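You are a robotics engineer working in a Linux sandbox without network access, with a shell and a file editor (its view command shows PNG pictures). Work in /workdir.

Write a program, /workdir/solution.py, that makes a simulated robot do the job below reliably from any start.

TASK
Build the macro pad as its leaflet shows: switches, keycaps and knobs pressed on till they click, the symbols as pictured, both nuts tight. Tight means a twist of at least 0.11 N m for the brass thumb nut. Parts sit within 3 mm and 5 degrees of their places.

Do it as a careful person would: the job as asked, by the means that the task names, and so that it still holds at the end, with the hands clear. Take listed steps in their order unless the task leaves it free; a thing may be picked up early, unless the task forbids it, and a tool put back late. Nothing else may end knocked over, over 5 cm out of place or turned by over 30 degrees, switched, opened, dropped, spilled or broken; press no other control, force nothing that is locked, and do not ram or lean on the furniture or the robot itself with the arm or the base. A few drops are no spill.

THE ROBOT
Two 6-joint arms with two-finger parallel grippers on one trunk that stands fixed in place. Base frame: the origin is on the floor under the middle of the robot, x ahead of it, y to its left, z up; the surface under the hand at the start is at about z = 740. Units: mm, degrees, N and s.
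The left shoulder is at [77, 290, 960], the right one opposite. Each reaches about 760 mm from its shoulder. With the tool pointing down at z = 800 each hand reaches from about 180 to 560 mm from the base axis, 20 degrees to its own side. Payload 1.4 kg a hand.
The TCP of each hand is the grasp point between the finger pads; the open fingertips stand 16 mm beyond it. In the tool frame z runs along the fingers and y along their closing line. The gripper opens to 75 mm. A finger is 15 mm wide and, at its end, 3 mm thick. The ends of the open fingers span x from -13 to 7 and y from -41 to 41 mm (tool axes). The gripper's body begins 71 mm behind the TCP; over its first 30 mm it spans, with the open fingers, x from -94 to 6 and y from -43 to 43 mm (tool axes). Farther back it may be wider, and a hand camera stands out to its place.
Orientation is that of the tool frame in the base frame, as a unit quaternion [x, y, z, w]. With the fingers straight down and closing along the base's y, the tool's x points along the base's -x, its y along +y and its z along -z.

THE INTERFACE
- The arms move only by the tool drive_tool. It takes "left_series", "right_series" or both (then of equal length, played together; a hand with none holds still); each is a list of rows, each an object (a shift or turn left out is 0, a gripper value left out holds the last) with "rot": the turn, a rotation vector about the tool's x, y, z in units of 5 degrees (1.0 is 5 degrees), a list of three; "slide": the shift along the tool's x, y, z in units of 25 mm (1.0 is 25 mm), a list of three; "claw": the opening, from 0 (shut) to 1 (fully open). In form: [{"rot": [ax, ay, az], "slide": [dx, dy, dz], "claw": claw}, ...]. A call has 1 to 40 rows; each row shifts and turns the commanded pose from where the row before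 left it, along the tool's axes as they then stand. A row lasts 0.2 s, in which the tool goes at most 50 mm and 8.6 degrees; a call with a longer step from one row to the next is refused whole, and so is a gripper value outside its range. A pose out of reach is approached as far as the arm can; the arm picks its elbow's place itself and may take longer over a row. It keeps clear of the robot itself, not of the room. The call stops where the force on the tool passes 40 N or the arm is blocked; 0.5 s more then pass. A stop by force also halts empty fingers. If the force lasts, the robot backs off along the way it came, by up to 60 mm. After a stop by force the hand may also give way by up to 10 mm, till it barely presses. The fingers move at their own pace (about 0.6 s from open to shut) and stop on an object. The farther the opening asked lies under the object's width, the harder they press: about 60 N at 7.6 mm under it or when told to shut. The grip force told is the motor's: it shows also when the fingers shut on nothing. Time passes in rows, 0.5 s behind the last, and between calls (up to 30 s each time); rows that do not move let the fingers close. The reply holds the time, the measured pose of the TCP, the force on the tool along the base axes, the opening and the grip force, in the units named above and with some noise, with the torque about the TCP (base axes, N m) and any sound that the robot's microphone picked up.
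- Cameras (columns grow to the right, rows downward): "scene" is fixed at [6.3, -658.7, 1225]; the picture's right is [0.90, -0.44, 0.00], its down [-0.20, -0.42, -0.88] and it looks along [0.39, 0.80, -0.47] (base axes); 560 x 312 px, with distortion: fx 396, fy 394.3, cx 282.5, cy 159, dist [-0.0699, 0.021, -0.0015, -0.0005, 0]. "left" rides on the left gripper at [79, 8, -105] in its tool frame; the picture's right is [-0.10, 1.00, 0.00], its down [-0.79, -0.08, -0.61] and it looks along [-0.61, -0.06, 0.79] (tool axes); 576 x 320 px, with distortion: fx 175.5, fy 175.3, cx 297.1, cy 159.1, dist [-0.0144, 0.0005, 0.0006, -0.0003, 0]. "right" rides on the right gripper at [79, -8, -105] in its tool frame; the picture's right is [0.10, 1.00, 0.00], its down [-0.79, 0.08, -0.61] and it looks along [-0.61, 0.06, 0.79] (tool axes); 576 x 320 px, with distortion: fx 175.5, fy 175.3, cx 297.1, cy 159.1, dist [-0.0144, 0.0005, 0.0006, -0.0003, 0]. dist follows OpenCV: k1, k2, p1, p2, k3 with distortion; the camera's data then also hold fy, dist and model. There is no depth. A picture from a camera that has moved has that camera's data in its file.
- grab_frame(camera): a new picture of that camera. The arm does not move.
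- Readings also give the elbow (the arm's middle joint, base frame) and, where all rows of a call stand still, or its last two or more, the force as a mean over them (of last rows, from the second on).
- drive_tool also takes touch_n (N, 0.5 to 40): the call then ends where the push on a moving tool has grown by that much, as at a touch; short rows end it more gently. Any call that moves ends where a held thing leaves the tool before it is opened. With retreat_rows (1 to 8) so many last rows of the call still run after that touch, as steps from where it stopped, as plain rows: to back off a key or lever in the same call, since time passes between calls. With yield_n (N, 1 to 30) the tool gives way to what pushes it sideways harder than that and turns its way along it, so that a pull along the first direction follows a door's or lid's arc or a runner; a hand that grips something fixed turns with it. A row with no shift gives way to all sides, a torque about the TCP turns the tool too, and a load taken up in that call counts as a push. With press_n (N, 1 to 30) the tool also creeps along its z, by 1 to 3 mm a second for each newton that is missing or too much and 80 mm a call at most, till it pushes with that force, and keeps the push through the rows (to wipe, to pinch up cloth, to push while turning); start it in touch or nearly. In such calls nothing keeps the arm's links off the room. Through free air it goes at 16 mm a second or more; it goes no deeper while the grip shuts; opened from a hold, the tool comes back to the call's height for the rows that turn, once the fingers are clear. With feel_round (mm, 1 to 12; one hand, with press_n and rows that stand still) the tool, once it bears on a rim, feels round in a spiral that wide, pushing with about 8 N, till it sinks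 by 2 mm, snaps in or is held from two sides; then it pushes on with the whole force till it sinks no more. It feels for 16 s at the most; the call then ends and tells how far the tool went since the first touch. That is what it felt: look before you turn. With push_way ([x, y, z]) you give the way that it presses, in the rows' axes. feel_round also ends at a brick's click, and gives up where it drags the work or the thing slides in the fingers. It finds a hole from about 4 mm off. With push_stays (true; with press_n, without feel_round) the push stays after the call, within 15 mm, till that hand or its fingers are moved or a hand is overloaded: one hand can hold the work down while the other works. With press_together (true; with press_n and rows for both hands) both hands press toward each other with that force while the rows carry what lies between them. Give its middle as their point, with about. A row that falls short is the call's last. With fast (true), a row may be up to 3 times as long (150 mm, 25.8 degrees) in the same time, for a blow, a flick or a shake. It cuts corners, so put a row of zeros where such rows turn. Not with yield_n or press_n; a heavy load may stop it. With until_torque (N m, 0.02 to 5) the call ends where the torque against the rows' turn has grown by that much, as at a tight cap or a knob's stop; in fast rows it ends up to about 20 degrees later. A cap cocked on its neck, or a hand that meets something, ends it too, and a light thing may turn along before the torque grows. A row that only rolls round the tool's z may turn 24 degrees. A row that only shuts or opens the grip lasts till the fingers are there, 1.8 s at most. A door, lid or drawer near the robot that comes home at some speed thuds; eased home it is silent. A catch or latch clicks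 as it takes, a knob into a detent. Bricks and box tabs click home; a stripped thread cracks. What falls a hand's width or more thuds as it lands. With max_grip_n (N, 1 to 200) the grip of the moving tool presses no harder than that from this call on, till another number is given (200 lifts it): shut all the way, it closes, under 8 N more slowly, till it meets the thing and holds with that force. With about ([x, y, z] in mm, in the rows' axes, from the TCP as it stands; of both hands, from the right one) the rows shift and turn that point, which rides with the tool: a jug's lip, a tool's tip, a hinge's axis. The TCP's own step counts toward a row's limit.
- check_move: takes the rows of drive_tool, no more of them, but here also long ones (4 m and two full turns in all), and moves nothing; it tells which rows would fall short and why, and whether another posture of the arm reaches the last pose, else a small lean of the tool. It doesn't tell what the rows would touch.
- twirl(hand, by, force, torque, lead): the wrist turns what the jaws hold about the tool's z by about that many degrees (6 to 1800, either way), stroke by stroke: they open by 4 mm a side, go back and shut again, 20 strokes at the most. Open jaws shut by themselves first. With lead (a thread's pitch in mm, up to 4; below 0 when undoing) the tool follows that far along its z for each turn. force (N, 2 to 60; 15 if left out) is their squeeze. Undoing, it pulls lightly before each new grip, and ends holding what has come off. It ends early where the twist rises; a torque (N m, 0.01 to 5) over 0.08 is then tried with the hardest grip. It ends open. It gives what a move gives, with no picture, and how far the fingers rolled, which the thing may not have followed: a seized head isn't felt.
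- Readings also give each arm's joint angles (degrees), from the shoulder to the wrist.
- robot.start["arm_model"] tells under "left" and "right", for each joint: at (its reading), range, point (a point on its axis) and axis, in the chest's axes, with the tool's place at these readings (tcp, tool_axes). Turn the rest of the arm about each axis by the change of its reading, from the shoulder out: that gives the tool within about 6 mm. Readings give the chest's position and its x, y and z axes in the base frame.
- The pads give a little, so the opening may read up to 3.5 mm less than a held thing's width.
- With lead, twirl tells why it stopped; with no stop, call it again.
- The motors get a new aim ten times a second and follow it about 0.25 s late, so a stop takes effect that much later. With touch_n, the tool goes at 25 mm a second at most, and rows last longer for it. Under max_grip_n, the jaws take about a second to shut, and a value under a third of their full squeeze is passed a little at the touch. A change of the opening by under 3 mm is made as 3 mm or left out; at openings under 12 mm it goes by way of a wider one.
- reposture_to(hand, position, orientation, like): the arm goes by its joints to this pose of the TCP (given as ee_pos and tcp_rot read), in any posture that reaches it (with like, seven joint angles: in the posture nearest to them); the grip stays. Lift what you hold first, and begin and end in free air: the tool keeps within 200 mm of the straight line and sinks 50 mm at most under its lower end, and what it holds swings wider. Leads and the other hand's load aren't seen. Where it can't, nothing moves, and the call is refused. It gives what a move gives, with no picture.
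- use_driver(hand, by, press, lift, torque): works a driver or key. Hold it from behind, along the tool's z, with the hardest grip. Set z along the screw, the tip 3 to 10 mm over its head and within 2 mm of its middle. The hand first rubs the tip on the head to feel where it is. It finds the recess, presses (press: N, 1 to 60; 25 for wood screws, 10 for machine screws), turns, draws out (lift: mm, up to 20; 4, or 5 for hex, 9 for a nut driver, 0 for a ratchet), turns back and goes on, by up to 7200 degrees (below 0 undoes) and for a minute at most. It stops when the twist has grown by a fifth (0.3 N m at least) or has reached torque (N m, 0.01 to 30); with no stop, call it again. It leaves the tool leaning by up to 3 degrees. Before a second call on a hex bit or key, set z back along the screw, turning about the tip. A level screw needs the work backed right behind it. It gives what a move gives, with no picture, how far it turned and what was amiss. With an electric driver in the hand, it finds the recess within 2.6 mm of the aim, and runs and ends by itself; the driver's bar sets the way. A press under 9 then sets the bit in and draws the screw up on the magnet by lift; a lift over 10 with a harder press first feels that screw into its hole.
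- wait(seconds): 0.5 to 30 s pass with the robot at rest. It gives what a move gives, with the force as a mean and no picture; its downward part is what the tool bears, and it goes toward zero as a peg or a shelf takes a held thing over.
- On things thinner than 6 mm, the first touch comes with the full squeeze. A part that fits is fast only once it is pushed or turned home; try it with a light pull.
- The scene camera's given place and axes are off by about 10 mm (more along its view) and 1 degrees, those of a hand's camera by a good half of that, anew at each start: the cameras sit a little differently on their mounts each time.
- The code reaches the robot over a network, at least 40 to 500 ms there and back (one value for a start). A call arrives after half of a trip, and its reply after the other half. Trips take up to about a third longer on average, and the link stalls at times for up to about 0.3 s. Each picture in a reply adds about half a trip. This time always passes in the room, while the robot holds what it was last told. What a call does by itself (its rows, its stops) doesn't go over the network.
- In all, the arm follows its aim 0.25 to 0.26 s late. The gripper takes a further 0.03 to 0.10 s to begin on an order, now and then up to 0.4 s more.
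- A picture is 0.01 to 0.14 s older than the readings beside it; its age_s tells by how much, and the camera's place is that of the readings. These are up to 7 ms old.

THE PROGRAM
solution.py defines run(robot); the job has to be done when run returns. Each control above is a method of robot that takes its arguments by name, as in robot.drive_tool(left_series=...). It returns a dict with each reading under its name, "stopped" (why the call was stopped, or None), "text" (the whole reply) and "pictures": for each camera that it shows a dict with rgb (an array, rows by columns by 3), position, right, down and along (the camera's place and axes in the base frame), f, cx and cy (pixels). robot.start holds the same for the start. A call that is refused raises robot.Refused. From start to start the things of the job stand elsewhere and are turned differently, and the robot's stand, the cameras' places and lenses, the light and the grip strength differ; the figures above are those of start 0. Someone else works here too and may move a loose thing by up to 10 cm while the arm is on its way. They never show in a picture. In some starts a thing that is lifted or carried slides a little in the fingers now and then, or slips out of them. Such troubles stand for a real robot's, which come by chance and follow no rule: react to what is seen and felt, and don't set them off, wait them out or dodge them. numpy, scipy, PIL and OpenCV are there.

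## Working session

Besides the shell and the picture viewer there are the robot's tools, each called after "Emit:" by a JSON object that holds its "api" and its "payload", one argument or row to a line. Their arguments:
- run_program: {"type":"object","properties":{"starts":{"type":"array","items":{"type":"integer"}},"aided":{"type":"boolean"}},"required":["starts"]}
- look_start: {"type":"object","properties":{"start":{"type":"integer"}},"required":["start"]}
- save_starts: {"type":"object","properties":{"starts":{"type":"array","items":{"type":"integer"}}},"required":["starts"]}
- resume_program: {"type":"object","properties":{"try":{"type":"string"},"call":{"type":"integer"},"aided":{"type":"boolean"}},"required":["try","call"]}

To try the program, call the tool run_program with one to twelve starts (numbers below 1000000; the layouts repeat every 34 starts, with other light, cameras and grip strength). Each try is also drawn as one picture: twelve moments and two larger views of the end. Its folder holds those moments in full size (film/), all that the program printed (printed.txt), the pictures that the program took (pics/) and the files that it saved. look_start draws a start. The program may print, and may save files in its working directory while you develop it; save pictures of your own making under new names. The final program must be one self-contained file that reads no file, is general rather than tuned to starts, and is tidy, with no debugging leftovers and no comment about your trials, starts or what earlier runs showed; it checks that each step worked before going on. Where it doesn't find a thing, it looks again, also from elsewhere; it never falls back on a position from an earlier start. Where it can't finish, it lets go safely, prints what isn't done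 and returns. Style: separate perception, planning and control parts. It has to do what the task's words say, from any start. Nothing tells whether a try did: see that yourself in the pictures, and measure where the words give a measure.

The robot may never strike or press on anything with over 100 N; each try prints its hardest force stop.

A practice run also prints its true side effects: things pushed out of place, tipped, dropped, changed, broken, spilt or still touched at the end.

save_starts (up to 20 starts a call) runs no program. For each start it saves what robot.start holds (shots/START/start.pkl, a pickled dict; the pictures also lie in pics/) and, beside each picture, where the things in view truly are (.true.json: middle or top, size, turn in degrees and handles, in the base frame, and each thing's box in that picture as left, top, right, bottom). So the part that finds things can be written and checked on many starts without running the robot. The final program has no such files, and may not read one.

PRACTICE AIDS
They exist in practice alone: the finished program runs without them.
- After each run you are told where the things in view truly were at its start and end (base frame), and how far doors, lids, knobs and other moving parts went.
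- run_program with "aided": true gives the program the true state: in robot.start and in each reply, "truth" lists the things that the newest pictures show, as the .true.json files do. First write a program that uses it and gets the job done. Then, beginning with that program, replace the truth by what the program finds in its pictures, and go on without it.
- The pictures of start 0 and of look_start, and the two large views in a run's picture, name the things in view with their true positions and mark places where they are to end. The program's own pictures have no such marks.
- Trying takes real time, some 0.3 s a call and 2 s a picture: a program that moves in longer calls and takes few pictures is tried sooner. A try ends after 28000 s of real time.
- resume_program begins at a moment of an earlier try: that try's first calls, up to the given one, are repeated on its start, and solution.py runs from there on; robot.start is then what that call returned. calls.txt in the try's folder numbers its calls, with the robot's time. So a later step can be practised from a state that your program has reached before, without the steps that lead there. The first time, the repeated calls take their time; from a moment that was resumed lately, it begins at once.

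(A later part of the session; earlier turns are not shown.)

```bash
cd /workdir; cat src/d_parts.py src/e_estimation.py
```

```text
# =============================================================================
# Perception: the small parts, by drawing them and comparing with the pictures
# =============================================================================
def mat_colour(picture):
    """The mat's colour in this picture, by which all other colours are measured."""
    spots = np.array([(x, y, 0) for x in (-105, -100, -12, 8, 98, 106) for y in range(-280, 281, 10)], float)
    uv = picture.project(spots[picture.local(spots)[:, 2] > 30])
    uv = uv[picture.shows(uv[None])[0]] if len(uv) else uv
    return np.median(picture.sample(uv[None])[0] if len(uv) > 10 else picture.rgb.mean(2), 0).mean() * np.ones(3) \
        if len(uv) <= 10 else np.median(picture.sample(uv[None])[0], 0)


def smoothing(count, sigma):
    weights = np.exp(-0.5 * ((np.arange(count)[:, None] - np.arange(count)) / sigma) ** 2)
    return (weights / weights.sum(1, keepdims=True)).astype(np.float32)


class Patch:
    """The piece of a picture round a part. Each face of the part may take a colour of its own, near that of
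    its material; slow changes of brightness, such as shadows, count little."""
    FINE, NOISE, FIRM, KEEP = 3, 0.07, 0.001, 0.15

    def __init__(self, picture, middle, radius=17.0):
        self.picture, self.middle = picture, np.array(middle, float)
        ball = picture.project(middle + radius * np.vstack([np.eye(3), -np.eye(3), unit(corners([-1] * 3, [1] * 3))]))
        self.low = np.floor(ball.min(0))
        self.size = tuple(np.clip(np.ceil(ball.max(0)) - self.low + 1, 8, 80).astype(int)[::-1])
        height, width = self.size
        self.uv = self.low + np.stack(np.meshgrid(np.arange(width), np.arange(height)), -1)
        self.valid = picture.shows(self.uv).astype(np.float32)
        self.pixel = (np.arange(height * self.FINE)[:, None] // self.FINE * width
                      + np.arange(width * self.FINE) // self.FINE).ravel()
        self.blur, self.wide = ([smoothing(n, sigma) for n in self.size] for sigma in (picture.blur, 2.0))
        self.norm = (1 - self.KEEP) / (self.wide[0] @ self.valid @ self.wide[1].T + 1e-6)
        self.light = mat_colour(picture).astype(np.float32)
        self.seen = self._detail(self._cut(np.zeros((1, 2)))[0])

    def _cut(self, shifts):
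        """The patch at each of these shifts: shifts by colours by rows by columns."""
        uv = (self.uv + shifts[:, None, None]).reshape(-1, self.size[1], 2)
        return np.moveaxis((self.picture.sample(uv) / self.light).reshape(len(shifts), *self.size, 3), -1, 1)

    def _detail(self, layers):
        layers = layers * self.valid
        layers = layers - self.wide[0] @ layers @ self.wide[1].T * self.norm * self.valid
        return layers.reshape(*layers.shape[:-2], -1)

    def _labels(self, kind, T):
        eye = (self.picture.eye - T[:3, 3]) @ T[:3, :3]
        faces = np.flatnonzero(((eye - kind.middles) * kind.normals).sum(1) > 0)
        uv = (self.picture.project(apply(T, kind.points)) - self.low + 0.5) * self.FINE - 0.5
        uv = np.rint(np.clip(uv, -999, 999) * 16).astype(np.int32)
        labels = np.zeros(np.multiply(self.size, self.FINE), np.uint8)
        for i in faces[np.argsort(-np.abs(kind.middles[faces, 2] - eye[2]))]:
            cv2.fillConvexPoly(labels, uv[kind.spans[i]], kind.labels[i], shift=4)
        return labels

    def _layers(self, kind, T):
        """The labels in view, the detail that each adds to the picture and how firm its colour is."""
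        labels = self._labels(kind, T).ravel()
        used = np.flatnonzero(np.bincount(labels))
        index = np.zeros(used[-1] + 1, int)
        index[used] = np.arange(len(used))
        cover = np.bincount(index[labels] * self.valid.size + self.pixel, minlength=len(used) * self.valid.size)
        cover = cover.astype(np.float32).reshape(-1, *self.size) / self.FINE ** 2
        firm = kind.firmness[used] * (self.FIRM * ((cover * self.valid).sum((1, 2)) + 2))[:, None, None]
        return used, self._detail(self.blur[0] @ cover @ self.blur[1].T), firm

    @staticmethod
    def _normal(weighted, layers, firm):
        normal = np.einsum("ij,kl->ikjl", weighted @ layers.T, np.eye(3))
        each = np.arange(len(layers))
        normal[each, :, each, :] += firm
        return normal.reshape(3 * len(layers), -1)

    def scanner(self, places):
        """A function that tells, for a part at each of these places, how much of the detail it explains."""
        stack = self._detail(self._cut(self.picture.project(places) - self.picture.project(self.middle)))
        energy = (stack ** 2).sum((1, 2)).mean()
        plain = (stack @ self._detail(self.valid)) ** 2 / (self._detail(self.valid) ** 2).sum()

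        def scan(kind, R):
            used, layers, firm = self._layers(kind, pose(R, self.middle + kind.depth(R) * UP - 8 * UP))
            pull = np.einsum("ikl,il->ik", firm, kind.colours[used])
            match = (stack.reshape(-1, layers.shape[1]) @ layers.T).reshape(len(places), 3, -1)
            match = (match.transpose(0, 2, 1) + pull).reshape(len(places), -1)
            explained = (match.T * np.linalg.solve(self._normal(layers, layers, firm), match.T)).sum(0)
            return (explained - (pull * kind.colours[used]).sum() - plain.sum(1)) / np.sqrt(energy)

        return scan

    def explain(self, kind, T):
        """The best colours for the part in this pose; returns what that gains over no part at all."""
        used, layers, firm = self._layers(kind, T)
        pull, weight = np.einsum("ikl,il->ik", firm, kind.colours[used]), np.ones(self.valid.size, np.float32)
        for _ in range(2):
            weighted = layers * weight
            colours = np.linalg.solve(self._normal(weighted, layers, firm), (weighted @ self.seen.T + pull).ravel())
            colours = colours.reshape(-1, 3)
            rest = self.seen - colours.T.astype(np.float32) @ layers
            weight = 1 / (1 + (rest ** 2).sum(0) / self.NOISE ** 2)
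        odd = colours - kind.colours[used]
        palette = kind.colours.astype(np.float32)
        palette[used] = colours
        cost = np.einsum("ik,ikl,il", odd, firm, odd) / self.NOISE ** 2 - np.log(weight).sum()
        return self.plain() - cost, (palette, layers, rest, weight)

    def plain(self):
        flat = self._detail(self.valid)
        rest = self.seen - np.outer(self.seen @ flat / (flat @ flat + 1e-6), flat)
        return np.log1p((rest ** 2).sum(0) / self.NOISE ** 2).sum()

    def draw(self, kind, T, palette):
        image = cv2.resize(palette.take(self._labels(kind, T), 0), self.size[::-1], interpolation=cv2.INTER_AREA)
        return self.blur[0] @ np.moveaxis(image, -1, 0) @ self.blur[1].T

    def slope(self, kind, pairs, state):
        """Normal equations for steps from the first toward the second pose of each pair."""
        palette, layers, rest, weight = state
        J = self._detail(np.array([self.draw(kind, b, palette) - self.draw(kind, a, palette) for a, b in pairs])) / 2
        weighted = layers * weight
        J = J - J @ weighted.T @ np.linalg.inv(weighted @ layers.T + 3 * np.eye(len(layers), dtype=np.float32)) @ layers
        pull = (J * weight).reshape(len(J), -1) / self.NOISE ** 2
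        return pull @ J.reshape(len(J), -1).T, pull @ rest.ravel()


def fit_part(patches, kind, T, moves, limits, rounds=5):
    """Refines a part's pose by the nudges `moves`, each about as often as its limit says at the most.
    Returns what the part explains of the patches, and the pose."""
    def judge(x):
        found = [patch.explain(kind, nudged(T, x @ moves)) for patch in patches]
        return sum(gain for gain, _ in found) - ((x / limits) ** 2).sum(), x, [state for _, state in found]

    gain, x, states = judge(np.zeros(len(moves)))
    for _ in range(rounds):
        pairs = [(nudged(T, x @ moves - move), nudged(T, x @ moves + move)) for move in moves]
        normal, pull = np.diag(0.2 + 1.0 / limits ** 2), -x / limits ** 2
        for patch, state in zip(patches, states):
            more = patch.slope(kind, pairs, state)
            normal, pull = normal + more[0], pull + more[1]
        step = np.linalg.solve(normal, pull)
        trials = (judge(x + stride * step) for stride in (2.5, 1))
        better = next((trial for trial in trials if trial[0] > gain), None)
        if better is None:
            break
        gain, x, states = better
    return gain, nudged(T, x @ moves)


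def freedoms(kind, T, tipping=True, slack=(4.0, 4.0, 1.0), slack_deg=8.0):
    """The nudges (0.4 mm or 2.5 degrees) that a part standing or lying about may take, and their limits."""
    axes = list(T[:3, :2].T) * bool(tipping) + [T[:3, 2]] * bool(kind.period)
    moves = [np.r_[0.4 * axis, 0, 0, 0] for axis in np.eye(3)] + [np.r_[0, 0, 0, np.radians(2.5) * a] for a in axes]
    return np.array(moves), np.r_[np.divide(slack, 0.4), [slack_deg / 2.5] * len(axes)]


def resting(kind, R, xy):
    return pose(R, np.r_[xy[:2], ground(xy) + kind.depth(R)])


def scan_kinds(pictures, kinds, xy, reach=6.0):
    """For every kind and attitude the best place round xy: (score, kind, pose), the best first."""
    steps = np.arange(-reach, reach + 0.1, 1.5)
    places = np.array([(xy[0] + x, xy[1] + y, 8) for x in steps for y in steps if np.hypot(x, y) < reach + 1])
    places[:, 2] += ground(places)
    middle = np.r_[xy[:2], ground(xy) + 8]
    scanners = [Patch(picture, middle).scanner(places) for picture in pictures]
    found = []
    for kind in kinds:
        for R in kind.attitudes():
            scores = sum(scan(kind, R) for scan in scanners)
            found.append((scores.max(), kind, resting(kind, R, places[scores.argmax()])))
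    return sorted(found, key=lambda entry: -entry[0])


def same_way(kind, A, B):
    """Whether two poses of a part differ too little to be told apart by a rough search."""
    turned = wrap(yaw_of(inverse(A) @ B), kind.period) if kind.period and tilt_of(A) < 1 else 0
    return A[:3, 2] @ B[:3, 2] > 0.85 and abs(turned) < 40


def recognise(pictures, kinds, xy, reach=6.0, tries=5):
    """What lies round xy, and how: (gain, kind, pose), the best first."""
    rough = []
    for entry in scan_kinds(pictures, kinds, xy, reach):
        _, kind, T = entry
        new = not any(kind is other and same_way(kind, T, U) for _, other, U in rough)
        first_upright = tilt_of(T) < 1 and kind is entry[1] and not any(tilt_of(U) < 1 for _, _, U in rough)
        if new and (len(rough) < tries or first_upright):
            rough.append(entry)
    patches = [Patch(picture, rough[0][2][:3, 3], 19) for picture in pictures]
    found = []
    for _, kind, T in rough:
        gain, T = fit_part(patches, kind, T, *freedoms(kind, T, tilt_of(T) % 180 > 1))
        found.append((gain, kind, T))
    return sorted(found, key=lambda entry: -entry[0])


# =============================================================================
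# Perception: where a hand truly is
# =============================================================================
class HandModel:
    """Maps joint readings to the true pose of the camera and the tool in the world. A Kalman filter
    learns the errors of the stand, the wrist and the joints from the pictures."""
    STAND, WRIST, OFFSET, GAIN, LEAD, LOCAL = (slice(i, i + 6) for i in range(0, 36, 6))
    MIDDLE = np.radians([15, 40, 80, 60, 90, 0])
    LOCAL_SPREAD = np.radians([0.15, 0.15, 0.2, 0.25, 0.2, 0.3])

    def __init__(self, kinematics, picture):
        self.kinematics = kinematics
        self.given_mount = inverse(kinematics.tool) @ picture.reported
        self.mount, self.mount_covariance = self.given_mount, spread((5, 5, 6), 0.5)
        self.stand = np.eye(4)
        self.x = np.zeros(36)
        self.x[self.LEAD] = (-0.4, 0, 0, 0, 0, 0)
        self.P = np.diag(np.r_[np.diag(spread((8, 8, 3), 0.4)), np.diag(spread(5, 2)),
                               np.radians([1, 1, 1.5, 2, 2, 2]) ** 2, np.full(6, 0.015 ** 2),
                               np.full(6, 0.25 ** 2), self.LOCAL_SPREAD ** 2])

    def _base(self):
        return nudged(self.stand, self.x[self.STAND])

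    def _camera_on_wrist(self):
        return nudged(np.eye(4), self.x[self.WRIST]) @ self.given_mount

    def _shift(self, lead):
        return self.x[self.OFFSET] + self.x[self.LOCAL] + self.x[self.LEAD] * np.clip(lead, -0.012, 0.012)

    def _true_joints(self, q, lead):
        return q + self._shift(lead) + self.x[self.GAIN] * (q - self.MIDDLE)

    def camera(self, q, lead):
        return self._base() @ self.kinematics.forward(self._true_joints(q, lead)) @ self._camera_on_wrist()

    def tool(self, q, lead=0.0):
        return self.camera(q, lead) @ inverse(self.mount)

    def joints(self, T, lead=0.0):
        """The readings at which the tool has the pose T, or each pose of a stack."""
        q = self.kinematics.solve(inverse(self._base()) @ T @ self.mount @ inverse(self._camera_on_wrist()))
        return self.MIDDLE + (q - self._shift(lead) - self.MIDDLE) / (1 + self.x[self.GAIN])

    def jacobian(self, q, lead, point):
        """How a point that rides with the hand moves, in the world, with each joint."""
        base = self._base()
        T, J = self.kinematics.jacobian(self._true_joints(q, lead))
        R = np.kron(np.eye(2), base[:3, :3])
        return carry(point - apply(base, T[:3, 3])) @ R @ J

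    def predict(self, q, lead):
        """The camera's pose, its covariance and its derivative by the filter's state."""
        camera, base = self.camera(q, lead), self._base()
        eye = camera[:3, 3]
        wrist = base @ self.kinematics.forward(self._true_joints(q, lead))
        J = self.jacobian(q, lead, eye)
        H = np.hstack([carry(eye - base[:3, 3]), carry(eye - wrist[:3, 3]) @ np.kron(np.eye(2), wrist[:3, :3]),
                       J, J * (q - self.MIDDLE), J * np.clip(lead, -0.012, 0.012), J])
        return camera, H @ self.P @ H.T, H

    def moved(self, step):
        """What was learned of the last posture fades with the way that the joints go."""
        keep = np.ones(36)
        keep[self.LOCAL] = np.exp(-0.02 - np.linalg.norm(step) / 1.5 - np.abs(step))
        self.x = self.x * keep
        self.P = self.P * np.outer(keep, keep)
        self.P[self.LOCAL, self.LOCAL] += np.diag((1 - keep[self.LOCAL] ** 2) * self.LOCAL_SPREAD ** 2)

    def doubt_stand(self, shift, turn_deg):
        """The board, and with it the world frame, may have moved."""
        H = carry(self._base()[:3, 3])
        self.P[self.STAND, self.STAND] += H @ spread((shift, shift, 0), (0, 0, turn_deg)) @ H.T

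    def learn(self, H, step, before, after):
        """Takes in a fit that moved the camera by `step` and narrowed its covariance."""
        information = np.linalg.inv(after) - np.linalg.inv(before)
        gain = self.P @ H.T @ np.linalg.inv(np.eye(6) + information @ (H @ self.P @ H.T + spread(0.1, 0.03)))
        self.x = self.x + gain @ np.linalg.solve(after, step)
        self.P = self.P - gain @ information @ H @ self.P
        self.P = (self.P + self.P.T) / 2

    def fit_mount(self, picture, opening):
        """Refines the camera's place on the hand from the outline of the empty fingers."""
        picture.pose = self.mount
        wide = self.mount_covariance[2, 2] > 4
        fit = EdgeFit(picture, self.mount_covariance, [Body(finger_edges(opening))]).run(14 if wide else 4)
        if fit.share_found() > 0.55:
            self.mount, self.mount_covariance = picture.pose, fit.block(picture) + spread(0.03, 0.001)
        return fit.share_found() > 0.55
```

```bash
cd /workdir; cat src/g_planning.py
```

```text
# =============================================================================
# Planning: how to take a part, and where to put it down on the way
# =============================================================================
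YAWS = np.arange(-180, 180, 15.0)
LEANS = np.array([-35, -25, -12, 0, 10, 20, 30, 38, 45.0])
DOWN = np.array([[tool_down(yaw, lean) for lean in LEANS] for yaw in YAWS])
HOVER = 22.0
REGRASP_COST = 9.0
OUTER = np.vstack([corners(*block_) for block_ in (PALM, CAMERA, WRIST, ((-4, -41, 0), (7, 41, 16)))] + [(0, 0, -270)])


def hand_points(opening):
    """Points on the hand's surface, close together near the fingertips, and the room that each needs."""
    points = []
    for z in (16, 13, 10, 7, 3, -1, -6, -12, -22, -35, -50):
        back, thick = (np.interp(-z, -FINGER[:, 0], FINGER[:, i]) for i in (1, 2))
        across = np.linspace(back, FINGER_FRONT, 5 if z > 0 else 6)
        points += [(x, side * (opening / 2 + t), z) for x in across for side in (-1, 1) for t in (0, thick)]
    points += [(x, y, -64) for x in np.linspace(-94, 8, 6) for y in np.linspace(-47, 47, 5)]
    points += [p for block_ in (PALM, CAMERA, WRIST) for p in corners(*block_)]
    points = np.array(points)
    return points, np.clip(0.06 * (np.linalg.norm(points - (0, 0, FINGER_TIP), axis=1) - 20), 0, 7)


def outer_points(tools):
    """The corners of the hand in one pose or in each of a stack."""
    return OUTER @ np.swapaxes(tools[..., :3, :3], -1, -2) + tools[..., None, :3, 3]


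class Leaflet:
    """The leaflet behind the board, a sheet that leans back from its foot."""
    LEAN, HALF_WIDTH, HEIGHT = 26.0, 225.0, 300.0

    def __init__(self):
        self.stand((200, 0), 0)

    def stand(self, foot, yaw):
        self.pose = pose(rot_z(yaw) @ rot_y(self.LEAN), (*foot, TABLE_Z))
        self.normal = -self.pose[:3, 0]
        self.solid = (*box(self.pose, (0, -self.HALF_WIDTH, -60), (150, self.HALF_WIDTH, self.HEIGHT)), 0)

    def room(self, tools):
        return distance(outer_points(tools), self.solid).min(-1)


class Part:
    """A small part, and the seat that it has been put on, if any."""

    def __init__(self, kind, T):
        self.kind, self.pose, self.seat = kind, T, None

    def solid(self):
        half = self.kind.width / 2
        return self.pose, np.array([half, half, self.kind.height / 2]), 1.5 if self.kind.period else half


class Seat:
    """A place on the case. The part's underside is at the height `mouth` as it enters; it slips in by `slip`
    and is at `home` once it has been pressed or screwed down. As far as `beside` off, it rests on the rim."""
    SIZES = {"switch": (0.0, 4.0, -5.0, 3.5), "keycap": (11.0, 3.0, 8.0, 3.8),
             "nut": (15.3, 3.7, 6.0, 4.0), "knob": (18.0, 4.0, 7.0, 6.0)}
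    yaw = -90.0

    def __init__(self, case, kind, y):
        self.case, self.kind, self.y = case, kind, y
        self.mouth, self.slip, self.home, self.beside = self.SIZES[kind.family]

    def at(self, height):
        return self.case.pose @ pose(rot_z(self.yaw), (0, self.y, height + self.kind.height / 2))

    def awkwardness(self, leans):
        """A nut is turned by the wrist, so the hand has to stand upright."""
        return np.where((self.kind is NUT) & (leans != 0), np.inf, np.where(leans > 0, leans / 14, -leans / 9))


def distance(points, solid):
    """How far points lie outside a box whose upright edges are rounded."""
    T, half, radius = solid
    out = np.abs((points - T[:3, 3]) @ T[:3, :3]) - half
    for a, b, rounding in ((0, 1, radius), (0, 2, 0)):
        u, v = out[..., a] + rounding, out[..., b] + rounding
        out[..., a] = np.hypot(np.maximum(u, 0), np.maximum(v, 0)) + np.minimum(np.maximum(u, v), 0) - rounding
    return out[..., 0]


def clearance(tools, opening, solids):
    """The room between the hand and the table or these solids, for each of a stack of tool poses."""
    local, room = hand_points(opening)
    points = local @ tools[:, :3, :3].transpose(0, 2, 1) + tools[:, None, :3, 3]
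    least = (points[..., 2] - TABLE_Z - room).min(1)
    for solid in solids:
        T, half, _ = solid
        near = np.linalg.norm(points[..., :2] - T[:2, 3], axis=-1) < np.linalg.norm(half) + 15
        near &= points[..., 2] < T[2, 3] + np.abs(T[2, :3]) @ half + 15
        gaps = np.full(near.shape, 15.0)
        gaps[near] = distance(points[near], solid)
        least = np.minimum(least, (gaps - room).min(1))
    return least


def room_cost(room):
    return np.where(room > -0.5, np.maximum(2.5 - room, 0) ** 2, np.inf)


def reach_cost(arm, tools, hover=HOVER, ease=16.0):
    """A stretched arm is unsteady: the cost grows as the joints' margin falls under `ease`."""
    above = tools.copy()
    above[..., 2, 3] += hover
    margin = np.minimum(arm.margin(tools), arm.margin(above) + 3)
    return np.where(margin > 1, (np.maximum(ease - margin, 0) / 5) ** 2, np.inf) + arm.crowding(tools)


def tool_poses(R, middles, offset):
    """Tool poses of orientations R that have a part's middle at this offset; stacks are broadcast."""
    places = middles - (R @ np.asarray(offset, float)[..., None])[..., 0]
    T = np.zeros(places.shape[:-1] + (4, 4))
    T[..., :3, :3], T[..., :3, 3], T[..., 3, 3] = R, places, 1
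    return T


def pad_point(lean):
    """Where a part's middle should lie between the finger pads: near the lowest corner of a leaning hand."""
    return np.stack(np.broadcast_arrays(1.5 + 2.5 * np.clip(np.divide(lean, 20), -1.4, 1), 0.0, 13.0), -1)


def square_yaws(kind, R):
    """The yaws of the tool at which the fingers close squarely on the part's sides."""
    if not kind.period and abs(R[2, 2]) > 0.97:
        return YAWS
    normals = R.T[:2] if kind.period else [unit(np.cross(UP, R[:, 2]))]
    return np.array([wrap(np.degrees(np.arctan2(-n[0], n[1])) + half) for n in normals if abs(n[2]) < 0.5
                     for half in (0, 180)])


def squared(kind, R):
    """The part's orientation in the tool frame once the fingers have pressed its sides flat."""
    normal = max(R.T[:2], key=lambda n: abs(n[1])) if kind.period else unit(np.eye(3)[1] - R[1, 2] * R[:, 2])
    return exp_rot(np.cross(normal * np.sign(normal[1]), (0, 1, 0))) @ R


class Grip:
    """One way to take a part: the arm, the tool's pose and the part's pose in the tool frame."""

    def __init__(self, arm, part, tool, yaw, lean, opening, square, cost):
        self.arm, self.tool, self.yaw, self.lean = arm, tool, yaw, lean
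        self.opening, self.square, self.cost = opening, square, cost
        self.hold = inverse(tool) @ part.pose
        if square:
            self.hold[:3, :3] = squared(part.kind, self.hold[:3, :3])


class Planner:
    """Chooses the next pick of a part, and either its seat or a free spot on the mat to take it to."""
    SHIFTS = [((0, 0, 0), 0.0), ((0, 0, 1.4), 0.7), ((-2.5, 0, 0.5), 2.0), ((2.5, 0, 0.5), 2.0)]
    GAPS = [(5.0, 0.0), (3.0, 1.5), (1.8, 4.0)]

    def __init__(self, arms, solids, part, seat):
        self.arms, self.solids, self.part, self.kind, self.seat = arms, solids, part, part.kind, seat
        self.grips = sorted(self._grips(), key=lambda grip: grip.cost)
        self.entries = [self._entry_costs(arm) for arm in arms]

    def _grips(self):
        R, middle = self.part.pose[:3, :3], self.part.pose[:3, 3]
        true_yaws = square_yaws(self.kind, R)
        others = [yaw for yaw in YAWS if np.abs(wrap(true_yaws - yaw)).min(initial=90) > 10]
        if abs(R[2, 2]) < 0.97:
            others += list(wrap(true_yaws + 90))
        for i, yaw in enumerate(np.r_[true_yaws, others]):
            square = i < len(true_yaws)
            skew = abs(wrap(true_yaws - yaw, 90)).min(initial=20)
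            leans = LEANS if square else LEANS[2:]
            width = np.ptp(self.kind.points @ (R.T @ tool_down(yaw)[:, 1]))
            axes = np.array([tool_down(yaw, lean) for lean in leans])
            offsets = pad_point(leans * (R[2, 2] > 0.97 or not square))[:, None] + [shift for shift, _ in self.SHIFTS]
            tools = tool_poses(axes[:, None], middle, offsets)
            flat = tools.reshape(-1, 4, 4)
            reach = [reach_cost(arm, tools) for arm in self.arms]
            if not np.isfinite(reach).any():
                continue
            shut = clearance(flat, width, self.solids)
            costs = np.array([room_cost(np.minimum(clearance(flat, width + 2 * gap, self.solids), shut)) + extra
                              for gap, extra in self.GAPS]).reshape(len(self.GAPS), *tools.shape[:2])
            costs += np.array([extra for _, extra in self.SHIFTS]) + skew / 6
            for arm, arm_cost in zip(self.arms, reach):
                for j, lean in enumerate(leans):
                    total = costs[:, j] + arm_cost[j]
                    gap, shift = np.unravel_index(total.argmin(), total.shape)
                    if np.isfinite(total.min()):
                        yield Grip(arm, self.part, tools[j, shift], yaw, lean, width + 2 * self.GAPS[gap][0], square,
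                                   total.min())

    def _entry_costs(self, arm):
        """The cost of fitting the part, for each yaw (from the case's) and lean of the tool."""
        entry = self.seat.at(self.seat.mouth)
        tools = tool_poses(self.seat.case.pose[:3, :3] @ DOWN, entry[:3, 3], pad_point(LEANS))
        cost = reach_cost(arm, tools, 12, 23) + self.seat.awkwardness(LEANS)
        possible = np.isfinite(cost)
        tools[..., 2, 3] -= self.seat.slip
        room = clearance(tools[possible], self.kind.width + 2, self.solids)
        cost[possible] += np.where(room > -2.5, np.maximum(2 - room, 0), np.inf)
        return cost

    def _fits(self, spin):
        """The yaws, as indices, at which a tool that is turned by `spin` from the part can fit it."""
        if not self.kind.period:
            return np.arange(len(YAWS))
        return np.flatnonzero(np.abs(wrap(YAWS - spin - self.seat.yaw, self.kind.period)) < 7.6)

    def _entry(self, arm, R, yaw, lean):
        """The least cost, and the yaw for it, of fitting an upright part of orientation R from this grip."""
        fits = self._fits(yaw - yaw_of(R))
        costs = self.entries[self.arms.index(arm)][fits, np.searchsorted(LEANS, lean)]
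        return costs.min(), YAWS[fits[costs.argmin()]]

    def direct(self):
        """The best way straight to the seat: (cost, grip, yaw of the tool there)."""
        ways = [(np.inf, None, None)]
        for grip in self.grips if tilt_of(self.part.pose) < 10 else []:
            if grip.square:
                cost, yaw = self._entry(grip.arm, self.part.pose, grip.yaw, grip.lean)
                ways.append((grip.cost + cost, grip, yaw))
        return min(ways, key=lambda way: way[0])

    def _landing(self, R):
        """The tilt in which a part let go in this orientation comes to rest, and the risk that it does not."""
        tilt = tilt_of(R)
        rest = min(self.kind.rests, key=lambda rest: abs(rest - tilt) - 6 * (rest == 0))
        return rest, (abs(rest - tilt) / 11) ** 2 if abs(rest - tilt) < 33 else np.inf

    def _next_grips(self, R):
        """For a part at rest in orientation R: (arm's index, yaw, lean's index, cost of what is then left)."""
        tilt = tilt_of(R)
        for yaw in square_yaws(self.kind, R):
            for j, lean in enumerate(LEANS):
                for i, arm in enumerate(self.arms):
                    if tilt < 1:
                        left = self._entry(arm, R, yaw, lean)[0]
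                    else:
                        turned = [tool_down(0, end) @ tool_down(yaw, lean).T @ R for end in LEANS[[0, -1]]]
                        left = min(REGRASP_COST * (1.5 + 1.5 * np.ceil(rest / 110)) + risk if rest < tilt - 20 else np.inf
                                   for rest, risk in map(self._landing, turned))
                    if np.isfinite(left):
                        yield i, yaw, j, left

    def _spots(self):
        spots = np.array([(x, y, 8) for x in np.arange(-96, 97, 24.0) for y in np.arange(-275, 276, 25.0)])
        room = np.min([distance(spots, solid) for solid in self.solids[1:]], axis=0)
        return spots[room > 21], 0.1 * np.maximum(45 - room[room > 21], 0)

    def staged(self):
        """The best way to a spot on the mat that brings the part nearer to its seat: (cost, grip, tool's pose there)."""
        spots, cramped = self._spots()
        tools = tool_poses(DOWN, spots[:, None, None], pad_point(0))
        reach = np.array([reach_cost(arm, tools) for arm in self.arms])
        prospects, ways = {}, []
        for grip in self.grips:
            for j, lean in enumerate(LEANS):
                R = tool_down(0, lean) @ grip.hold[:3, :3]
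                rest, risk = self._landing(R)
                if lean != grip.lean and not (grip.square and tilt_of(self.part.pose) >= 10) or not np.isfinite(risk):
                    continue
                R = turn(unit(np.cross(UP, R[:, 2])), np.radians(rest - tilt_of(R))) @ R if tilt_of(R) % 180 > 0.1 else R
                key = rest, tuple(np.rint(wrap(square_yaws(self.kind, R)[:1]) / 15)), round(yaw_of(R) / 15) * bool(
                    self.kind.period), tuple(np.rint(R[:, 2]))
                if key not in prospects:
                    prospects[key] = np.full(reach.shape[1:3], np.inf)
                    for i, yaw, k, left in self._next_grips(R):
                        costs = np.roll(reach[i, :, :, k], -round(yaw / 15), axis=1) + left
                        prospects[key] = np.minimum(prospects[key], costs)
                costs = reach[self.arms.index(grip.arm), :, :, j] + prospects[key]
                costs = costs + cramped[:, None] + np.linalg.norm(spots - self.part.pose[:3, 3], axis=1)[:, None] / 300
                costs += grip.cost + risk + REGRASP_COST + abs(lean) / 40
                for best in np.argsort(costs, axis=None)[:6]:
                    spot, yaw = np.unravel_index(best, costs.shape)
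                    ways.append((costs[spot, yaw], grip, spots[spot], DOWN[yaw, j]))
        best = np.inf, None, None
        for cost, grip, spot, axes in sorted(ways, key=lambda way: way[0]):
            if cost >= best[0]:
                break
            tool = resting(self.kind, axes @ grip.hold[:3, :3], spot) @ inverse(grip.hold)
            tool[2, 3] += max(0, 1.2 - apply(tool, hand_points(0)[0])[:, 2].min())
            cost += room_cost(clearance(tool[None], grip.opening, self.solids[1:]) - 1)[0]
            best = min(best, (cost, grip, tool), key=lambda way: way[0])
        return best
```

```bash
cd /workdir; cat src/h_arm.py src/i_cell.py
```

```text
# =============================================================================
# Control: one arm
# =============================================================================
class Trouble(Exception):
    """A step did not go as planned."""


class Arm:
    """Drives one arm in its joint space, against the joints' friction and softness."""
    STIFFNESS = np.array([80, 80, 80, 10, 10, 10.0])      # N m / rad
    STICKY = np.radians([0.5, 0.25, 0.3, 1.0, 1.0, 1.0])  # how readily each joint is used for a correction
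    MOST_LEAD = np.radians([[-1], [1]]) * [1.0, 1.5, 1.5, 2.0, 2.0, 4.0]
    KICK = np.radians([0.2, 0.3, 0.4, 0.4, 0.4, 0.4])
    SAFE_Z = 75.0

    def __init__(self, robot, hand, leaflet):
        self.robot, self.hand, self.leaflet = robot, hand, leaflet
        self.held = self.hold = None
        self.heard = []
        self.side = 1 if hand == "left" else -1
        self.kinematics = Kinematics(robot.start, hand)
        self.model = HandModel(self.kinematics, Picture(robot.start["pictures"][hand]))
        self.q = self.aim = self.kinematics.zero
        self.command = self.kinematics.tool
        self.band = np.radians([[-0.27, -0.95, -0.9, -0.2, -0.38, -0.33], [0.27, 0.95, 0.3, 0.55, 0.38, 0.33]])
        self.read(robot.start)

    @property
    def lead(self):
        return self.aim - self.q

    @property
    def tool(self):
        return self.model.tool(self.q, self.lead)

    def set_joints(self, q):
        self.model.moved(q - self.q)
        self.q = q

    def read(self, reply):
        def value(name):
            return reply[f"{self.hand}_{name}"]

        q = np.radians(value("joint angles"))[Kinematics.JOINTS]
        T, J = self.kinematics.jacobian(q)
        error = difference(T, pose(Rotation.from_quat(value("tcp_rot")).as_matrix(), value("ee_pos")))
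        weight = np.r_[np.full(3, 15.0), np.full(3, 1000.0)]
        J = J * weight[:, None]
        self.set_joints(q + np.linalg.solve(J.T @ J + 1500 ** 2 * np.eye(6), J.T @ (weight * error)))
        self.opening, self.grip, self.force = value("opening"), value("grip_force"), np.array(value("contact_force"))
        self.heard += [line for line in reply["text"].splitlines() if line.startswith("heard")]
        self.reply = reply

    def margin(self, T):
        return self.kinematics.margin(self.model.joints(T))

    def resync(self):
        self.aim, self.command = self.q, self.kinematics.forward(self.q)

    def play(self, aims, opening=None, **options):
        """Commands these joint angles, a row each. Returns why the arm stopped early, if it did."""
        path, command, last = [], self.command, self.aim
        for aim in aims:
            size = difference(command, self.kinematics.forward(aim))
            count = int(max(np.linalg.norm(size[:3]) / 42, np.degrees(np.linalg.norm(size[3:])) / 7.5)) + 1
            for i in range(1, count + 1):
                q = last + (aim - last) * i / count
                step = inverse(command) @ self.kinematics.forward(q)
                step[:3, 3] = step[:3, 3].round(1)
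                row = {"rot": (np.degrees(log_rot(step[:3, :3])) / 5).tolist(), "slide": (step[:3, 3] / 25).tolist()}
                if opening is not None:
                    row["claw"] = float(np.clip(opening / WIDEST, 0, 1))
                command = command @ pose(exp_rot(np.radians(row["rot"]) * 5), step[:3, 3])
                path.append((row, q, command))
            last = aim
        for i in range(0, len(path), 40):
            part = path[i:i + 40]
            reply = self.robot.drive_tool(**{f"{self.hand}_series": [row for row, _, _ in part]}, **options)
            self.read(reply)
            _, self.aim, self.command = part[-1]
            if reply["stopped"] or "out of reach" in reply["text"]:
                self.resync()
                return reply["stopped"] or "out of reach"
        return None

    def fingers(self, opening, rows=1, **options):
        """Works the fingers, with every joint resting in the middle of its friction."""
        return self.play([self.q + self.band.mean(0)] * rows, opening, **options)

    def follow(self, joints, opening=None, **options):
        """Goes through these joint angles, aiming ahead of each by as much as friction holds back."""
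        lead, last, aims, run = self.lead, self.q, [], np.zeros(6)
        for q in joints:
            step = q - last
            run = np.where(run * step > 0, run, 0) + step
            lead = np.clip(lead + np.where(np.abs(run) > 0.003, 4 * step, 0), *self.band)
            aims.append(q + lead)
            last = q
        stopped = self.play(aims, opening, **options)
        if not stopped:
            for j in np.flatnonzero(np.abs(run) > 0.04):
                way = int(run[j] > 0)
                self.band[way, j] += 0.15 * np.clip(self.lead[j] - self.band[way, j], -0.01, 0.01)
        return stopped

    def crowding(self, tools):
        """A cost that grows as the hand nears the robot's own plinth."""
        return np.where((room := self.plinth_room(tools)) > 6, (np.maximum(25 - room, 0) / 8) ** 2, np.inf)

    def plinth_room(self, tools):
        points = outer_points(inverse(self.model.stand) @ tools)
        u, v = points[..., 0] - PLINTH[0], points[..., 2] - PLINTH[1]
        return (np.hypot(np.maximum(u, 0), np.maximum(v, 0)) + np.minimum(np.maximum(u, v), 0)).min(-1)

    def within_reach(self, T):
        """The pose, drawn toward the shoulder as far as it takes to reach it."""
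        inward = unit((apply(self.model.stand, self.kinematics.points[0]) - T[:3, 3]) * (1, 1, 0))
        poses = np.array([shifted(T, inward * d) for d in range(0, 80, 3)])
        return poses[np.argmax(np.minimum(self.margin(poses), 3))]

    def eased(self, T, floor):
        """A pose on the way, moved clear of the things on the table, the leaflet and the plinth."""
        T = raised(T, max(0, floor - T[2, 3]))
        T = shifted(T, self.leaflet.normal * max(0, 22 - self.leaflet.room(T)))
        return self.within_reach(shifted(T, np.array([0.7, 0, 0.7]) * max(0, 22 - self.plinth_room(T))))

    @staticmethod
    def line(start, end, step):
        """Poses along the straight line between two."""
        way = difference(start, end)
        count = int(max(np.linalg.norm(way[:3]), np.degrees(np.linalg.norm(way[3:])) * 4) / step) + 1
        return np.array([nudged(start, way * (i + 1) / count) for i in range(count)])

    def slide(self, T, step=10.0, **options):
        """A straight move."""
        joints = self.model.joints(self.line(self.tool, T, step))
        if self.kinematics.margin(joints).min() < -5:
            raise Trouble("a pose is out of reach")
        return self.follow(joints, **options)

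    def travel(self, T, opening=None, height=SAFE_Z):
        """Goes up, across at a safe height and down to the pose."""
        now = self.tool
        tops = [raised(P, max(0, height - P[2, 3])) for P in (now, T)]
        up, down = ([self.within_reach(P) for P in self.line(*ends, 12)] for ends in ((now, tops[0]), (T, tops[1])))
        start, end = self.model.joints(np.array([up[-1], down[-1]]))
        count = int(np.degrees(np.abs(end - start) * (2, 2, 1.5, 1, 1, 1)).max() / 7) + 1
        across = []
        for i in range(1, count):
            q = start + (end - start) * i / count
            eased = self.model.joints(self.eased(self.model.tool(q), height))
            across.append(eased if self.kinematics.margin(eased) > 0 and np.abs(eased - q).max() < 1 else q)
        joints = [*self.model.joints(np.array(up)), *across, end, *self.model.joints(np.array(down[::-1] + [T]))]
        stopped = self.follow(joints, opening)
        if stopped:
            raise Trouble(f"the {self.hand} arm was stopped: {stopped}")

    def correct(self, error, point):
        """One small step that takes out this error of a point of the hand, by the nimbler joints."""
        weight = np.r_[np.full(3, 1 / 0.4), np.full(3, 1 / np.radians(1.0))]
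        J = self.model.jacobian(self.q, self.lead, point) * weight[:, None]
        scale = self.STICKY * max(1.0, np.linalg.norm(error[:3]) / 3, np.degrees(np.linalg.norm(error[3:])))
        step = np.linalg.solve(J.T @ J + np.diag(scale ** -2), J.T @ (weight * error))
        edge_lead = np.where(step > 0, self.band[1], self.band[0])
        wanted = np.clip(np.abs(step) / np.radians(0.15), 0, 1)
        slack = np.maximum((0.5 * edge_lead - self.lead) * np.sign(step), 0) * np.sign(step)
        lead = self.lead + 0.8 * step + wanted ** 2 * slack
        return self.play([self.q + np.clip(lead, *(self.band + self.MOST_LEAD))])

    def settle(self, T, across=0.7, along=1.0, point=(0, 0, 10), tries=12):
        """Corrects till a point of the hand is within these distances, level and in height, of its goal."""
        for attempt in range(tries + 1):
            error = self.error(T, point)
            if (np.linalg.norm(error[:2]) < across and abs(error[2]) < along
                    and np.linalg.norm(error[3:]) < np.radians(1.5)):
                return True
            if attempt < tries:
                error[2] = np.sign(error[2]) * max(abs(error[2]) - along / 3, 0)
                if self.correct(error, apply(self.tool, point)):
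                    break
        return False

    def error(self, T, point=(0, 0, 10)):
        offset = pose(p=point)
        return difference(self.tool @ offset, T @ offset)

    def peck(self, T, trim, lift, depth):
        """Lifts the hand and lowers it through the pose T. Every joint makes its last move the same way each
        time, so the hand lands where it did before, but for the change of `trim`."""
        above, through, below = self.model.joints(np.array([raised(T, h) for h in (lift, 1.5, -depth)]))
        way = np.where(np.abs(below - above) > 0.002, np.sign(below - above), (1, 1, 1, 1, -1, 1))
        ahead, back = (np.where(way * side > 0, self.band[1], self.band[0]) for side in (1, -1))
        extra = np.linalg.solve(self.model.jacobian(self.q, 0, T[:3, 3]), trim)
        out = above - way * np.maximum(self.KICK - np.abs(through - above), 0) + back + extra
        down = [through + (below - through) * share + ahead + extra for share in np.linspace(0, 1, 4)]
        return self.play([self.q + back + extra, out, out, down[0], *down])

    def load(self, force, point, torque=(0, 0, 0)):
        """The change of aim with which the hand pushes with this force (N) and torque (N m) at a point."""
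        J = self.model.jacobian(self.q, self.lead, point)
        return J.T @ np.r_[np.asarray(force) / 1000, torque] / self.STIFFNESS


# =============================================================================
# Control: both arms and what is known of the room
# =============================================================================
def planar(shift, turn_deg):
    return spread((shift, shift, 0.01), (0.002, 0.002, turn_deg))


class Cell:
    """Takes pictures and keeps the poses of the hands, the case and the frame up to date."""

    def __init__(self, robot):
        self.robot = robot
        self.leaflet = Leaflet()
        self.arms = [Arm(robot, hand, self.leaflet) for hand in HANDS]
        self.parts = []
        self.framed = False
        self.board = Body(board_edges())
        self.case = Body(case_edges(), pose(p=(55, 0, CASE_HEIGHT)), planar(1, 0.4),
                         [box(np.eye(4), (*-PLATE, -CASE_HEIGHT), (*PLATE, 0))])
        self.frame = Body(frame_edges(), pose(p=(-60, 0, RAIL_HEIGHT)), planar(1, 0.4), frame_boxes())

    def other(self, arm):
        return self.arms[1 - self.arms.index(arm)]

    def solids(self, but=None):
        """All that a hand could run into, the board first."""
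        fixed = [box(np.eye(4), (*-BOARD, TABLE_Z), (*BOARD, 0))]
        fixed += [box(pose(p=(*pad, 0)), (-PAD_HALF, -PAD_HALF, 0), (PAD_HALF, PAD_HALF, PAD_HEIGHT)) for pad in PADS]
        fixed += [box(pose(p=(-60, y, 0)), (-28, -7, 0), (28, 7, RAIL_HEIGHT)) for y in RAILS_Y]
        fixed += [box(self.case.pose, (-4, y - 4, 0), (4, y + 4, STUD_HEIGHT)) for y in STUDS_Y + SHAFTS_Y]
        fixed += self.case.solids()[:1] + [box(self.frame.pose, (*-PLATE, -RAIL_HEIGHT), (*PLATE, FRAME_HEIGHT))]
        return ([(T, half, 0) for T, half in fixed] + [self.leaflet.solid]
                + [part.solid() for part in self.parts if part is not but])

    def snap(self, arm):
        return Picture(self.robot.grab_frame(camera=arm.hand)["pictures"][arm.hand])

    def mask(self, arm, picture):
        picture.pose = arm.model.mount
        for hull in hand_hulls(arm.opening):
            picture.hide(hull)
        picture.covered = picture.hidden.copy()
        if isinstance(arm.held, Part):
            picture.hide(apply(arm.hold, 1.1 * arm.held.kind.points))

    def locate(self, arm, picture, widen):
        """Fits the camera's pose, and those of the case and the frame, to a picture."""
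        predicted, covariance, H = arm.model.predict(arm.q, arm.lead)
        covariance = 2 * covariance + spread(0.5 + widen, 0.15 + widen / 4)
        sigma = np.sqrt(np.diag(covariance))
        reach = np.clip(2.5 * picture.K[0, 0] * (sigma[:3].max() / max(predicted[2, 3], 100) + sigma[3:].max()), 4, 36)
        bodies = [self.board, self.case] + [self.frame] * (not self.framed and arm.held is not self.frame)
        before = [body.pose for body in bodies]
        picture.pose = predicted
        screens = [part.solid()[:2] for part in self.parts if part is not arm.held]
        if arm.held is self.frame:
            screens.append(box(arm.tool @ arm.hold, (*-PLATE - 1.5, 0), (*PLATE + 1.5, FRAME_HEIGHT)))
        fit = EdgeFit(picture, covariance, bodies, screens).run(reach)
        picture.share = fit.share_found()
        if picture.share < 0.45:
            picture.pose = predicted
            for body, T in zip(bodies, before):
                body.pose = T
            return False
        picture.step = difference(predicted, picture.pose)
        picture.covariance = fit.block(picture)
        arm.model.learn(H, picture.step, covariance, picture.covariance)
        for body in fit.free[1:]:
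            body.covariance = fit.block(body) + planar(0.05, 0.02)
        self.follow_case()
        return True

    def follow_case(self):
        """What is on the case goes with it."""
        if self.framed:
            self.frame.pose = self.case.pose
        for part in self.parts:
            if part.seat:
                part.pose = part.seat.at(part.seat.home)

    def update_case(self):
        """The edges that the case shows, with what has been put on it."""
        filled = [part.seat.y for part in self.parts if part.seat]
        self.case.edges = case_edges([i for i, y in enumerate(SOCKETS_Y) if y not in filled], not self.framed)
        if self.framed:
            self.case.edges = np.vstack([self.case.edges, frame_edges(False)])
            self.case.boxes = self.case.boxes[:1] + frame_boxes()
        self.follow_case()

    def doubt_case(self, shift=1.0):
        self.case.covariance = self.case.covariance + planar(shift, shift / 2)

    def look(self, arm):
        picture = self.snap(arm)
        self.mask(arm, picture)
        picture.located = self.locate(arm, picture, 0) or self.locate(arm, picture, 5)
        picture.hidden = picture.covered
        return picture
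```

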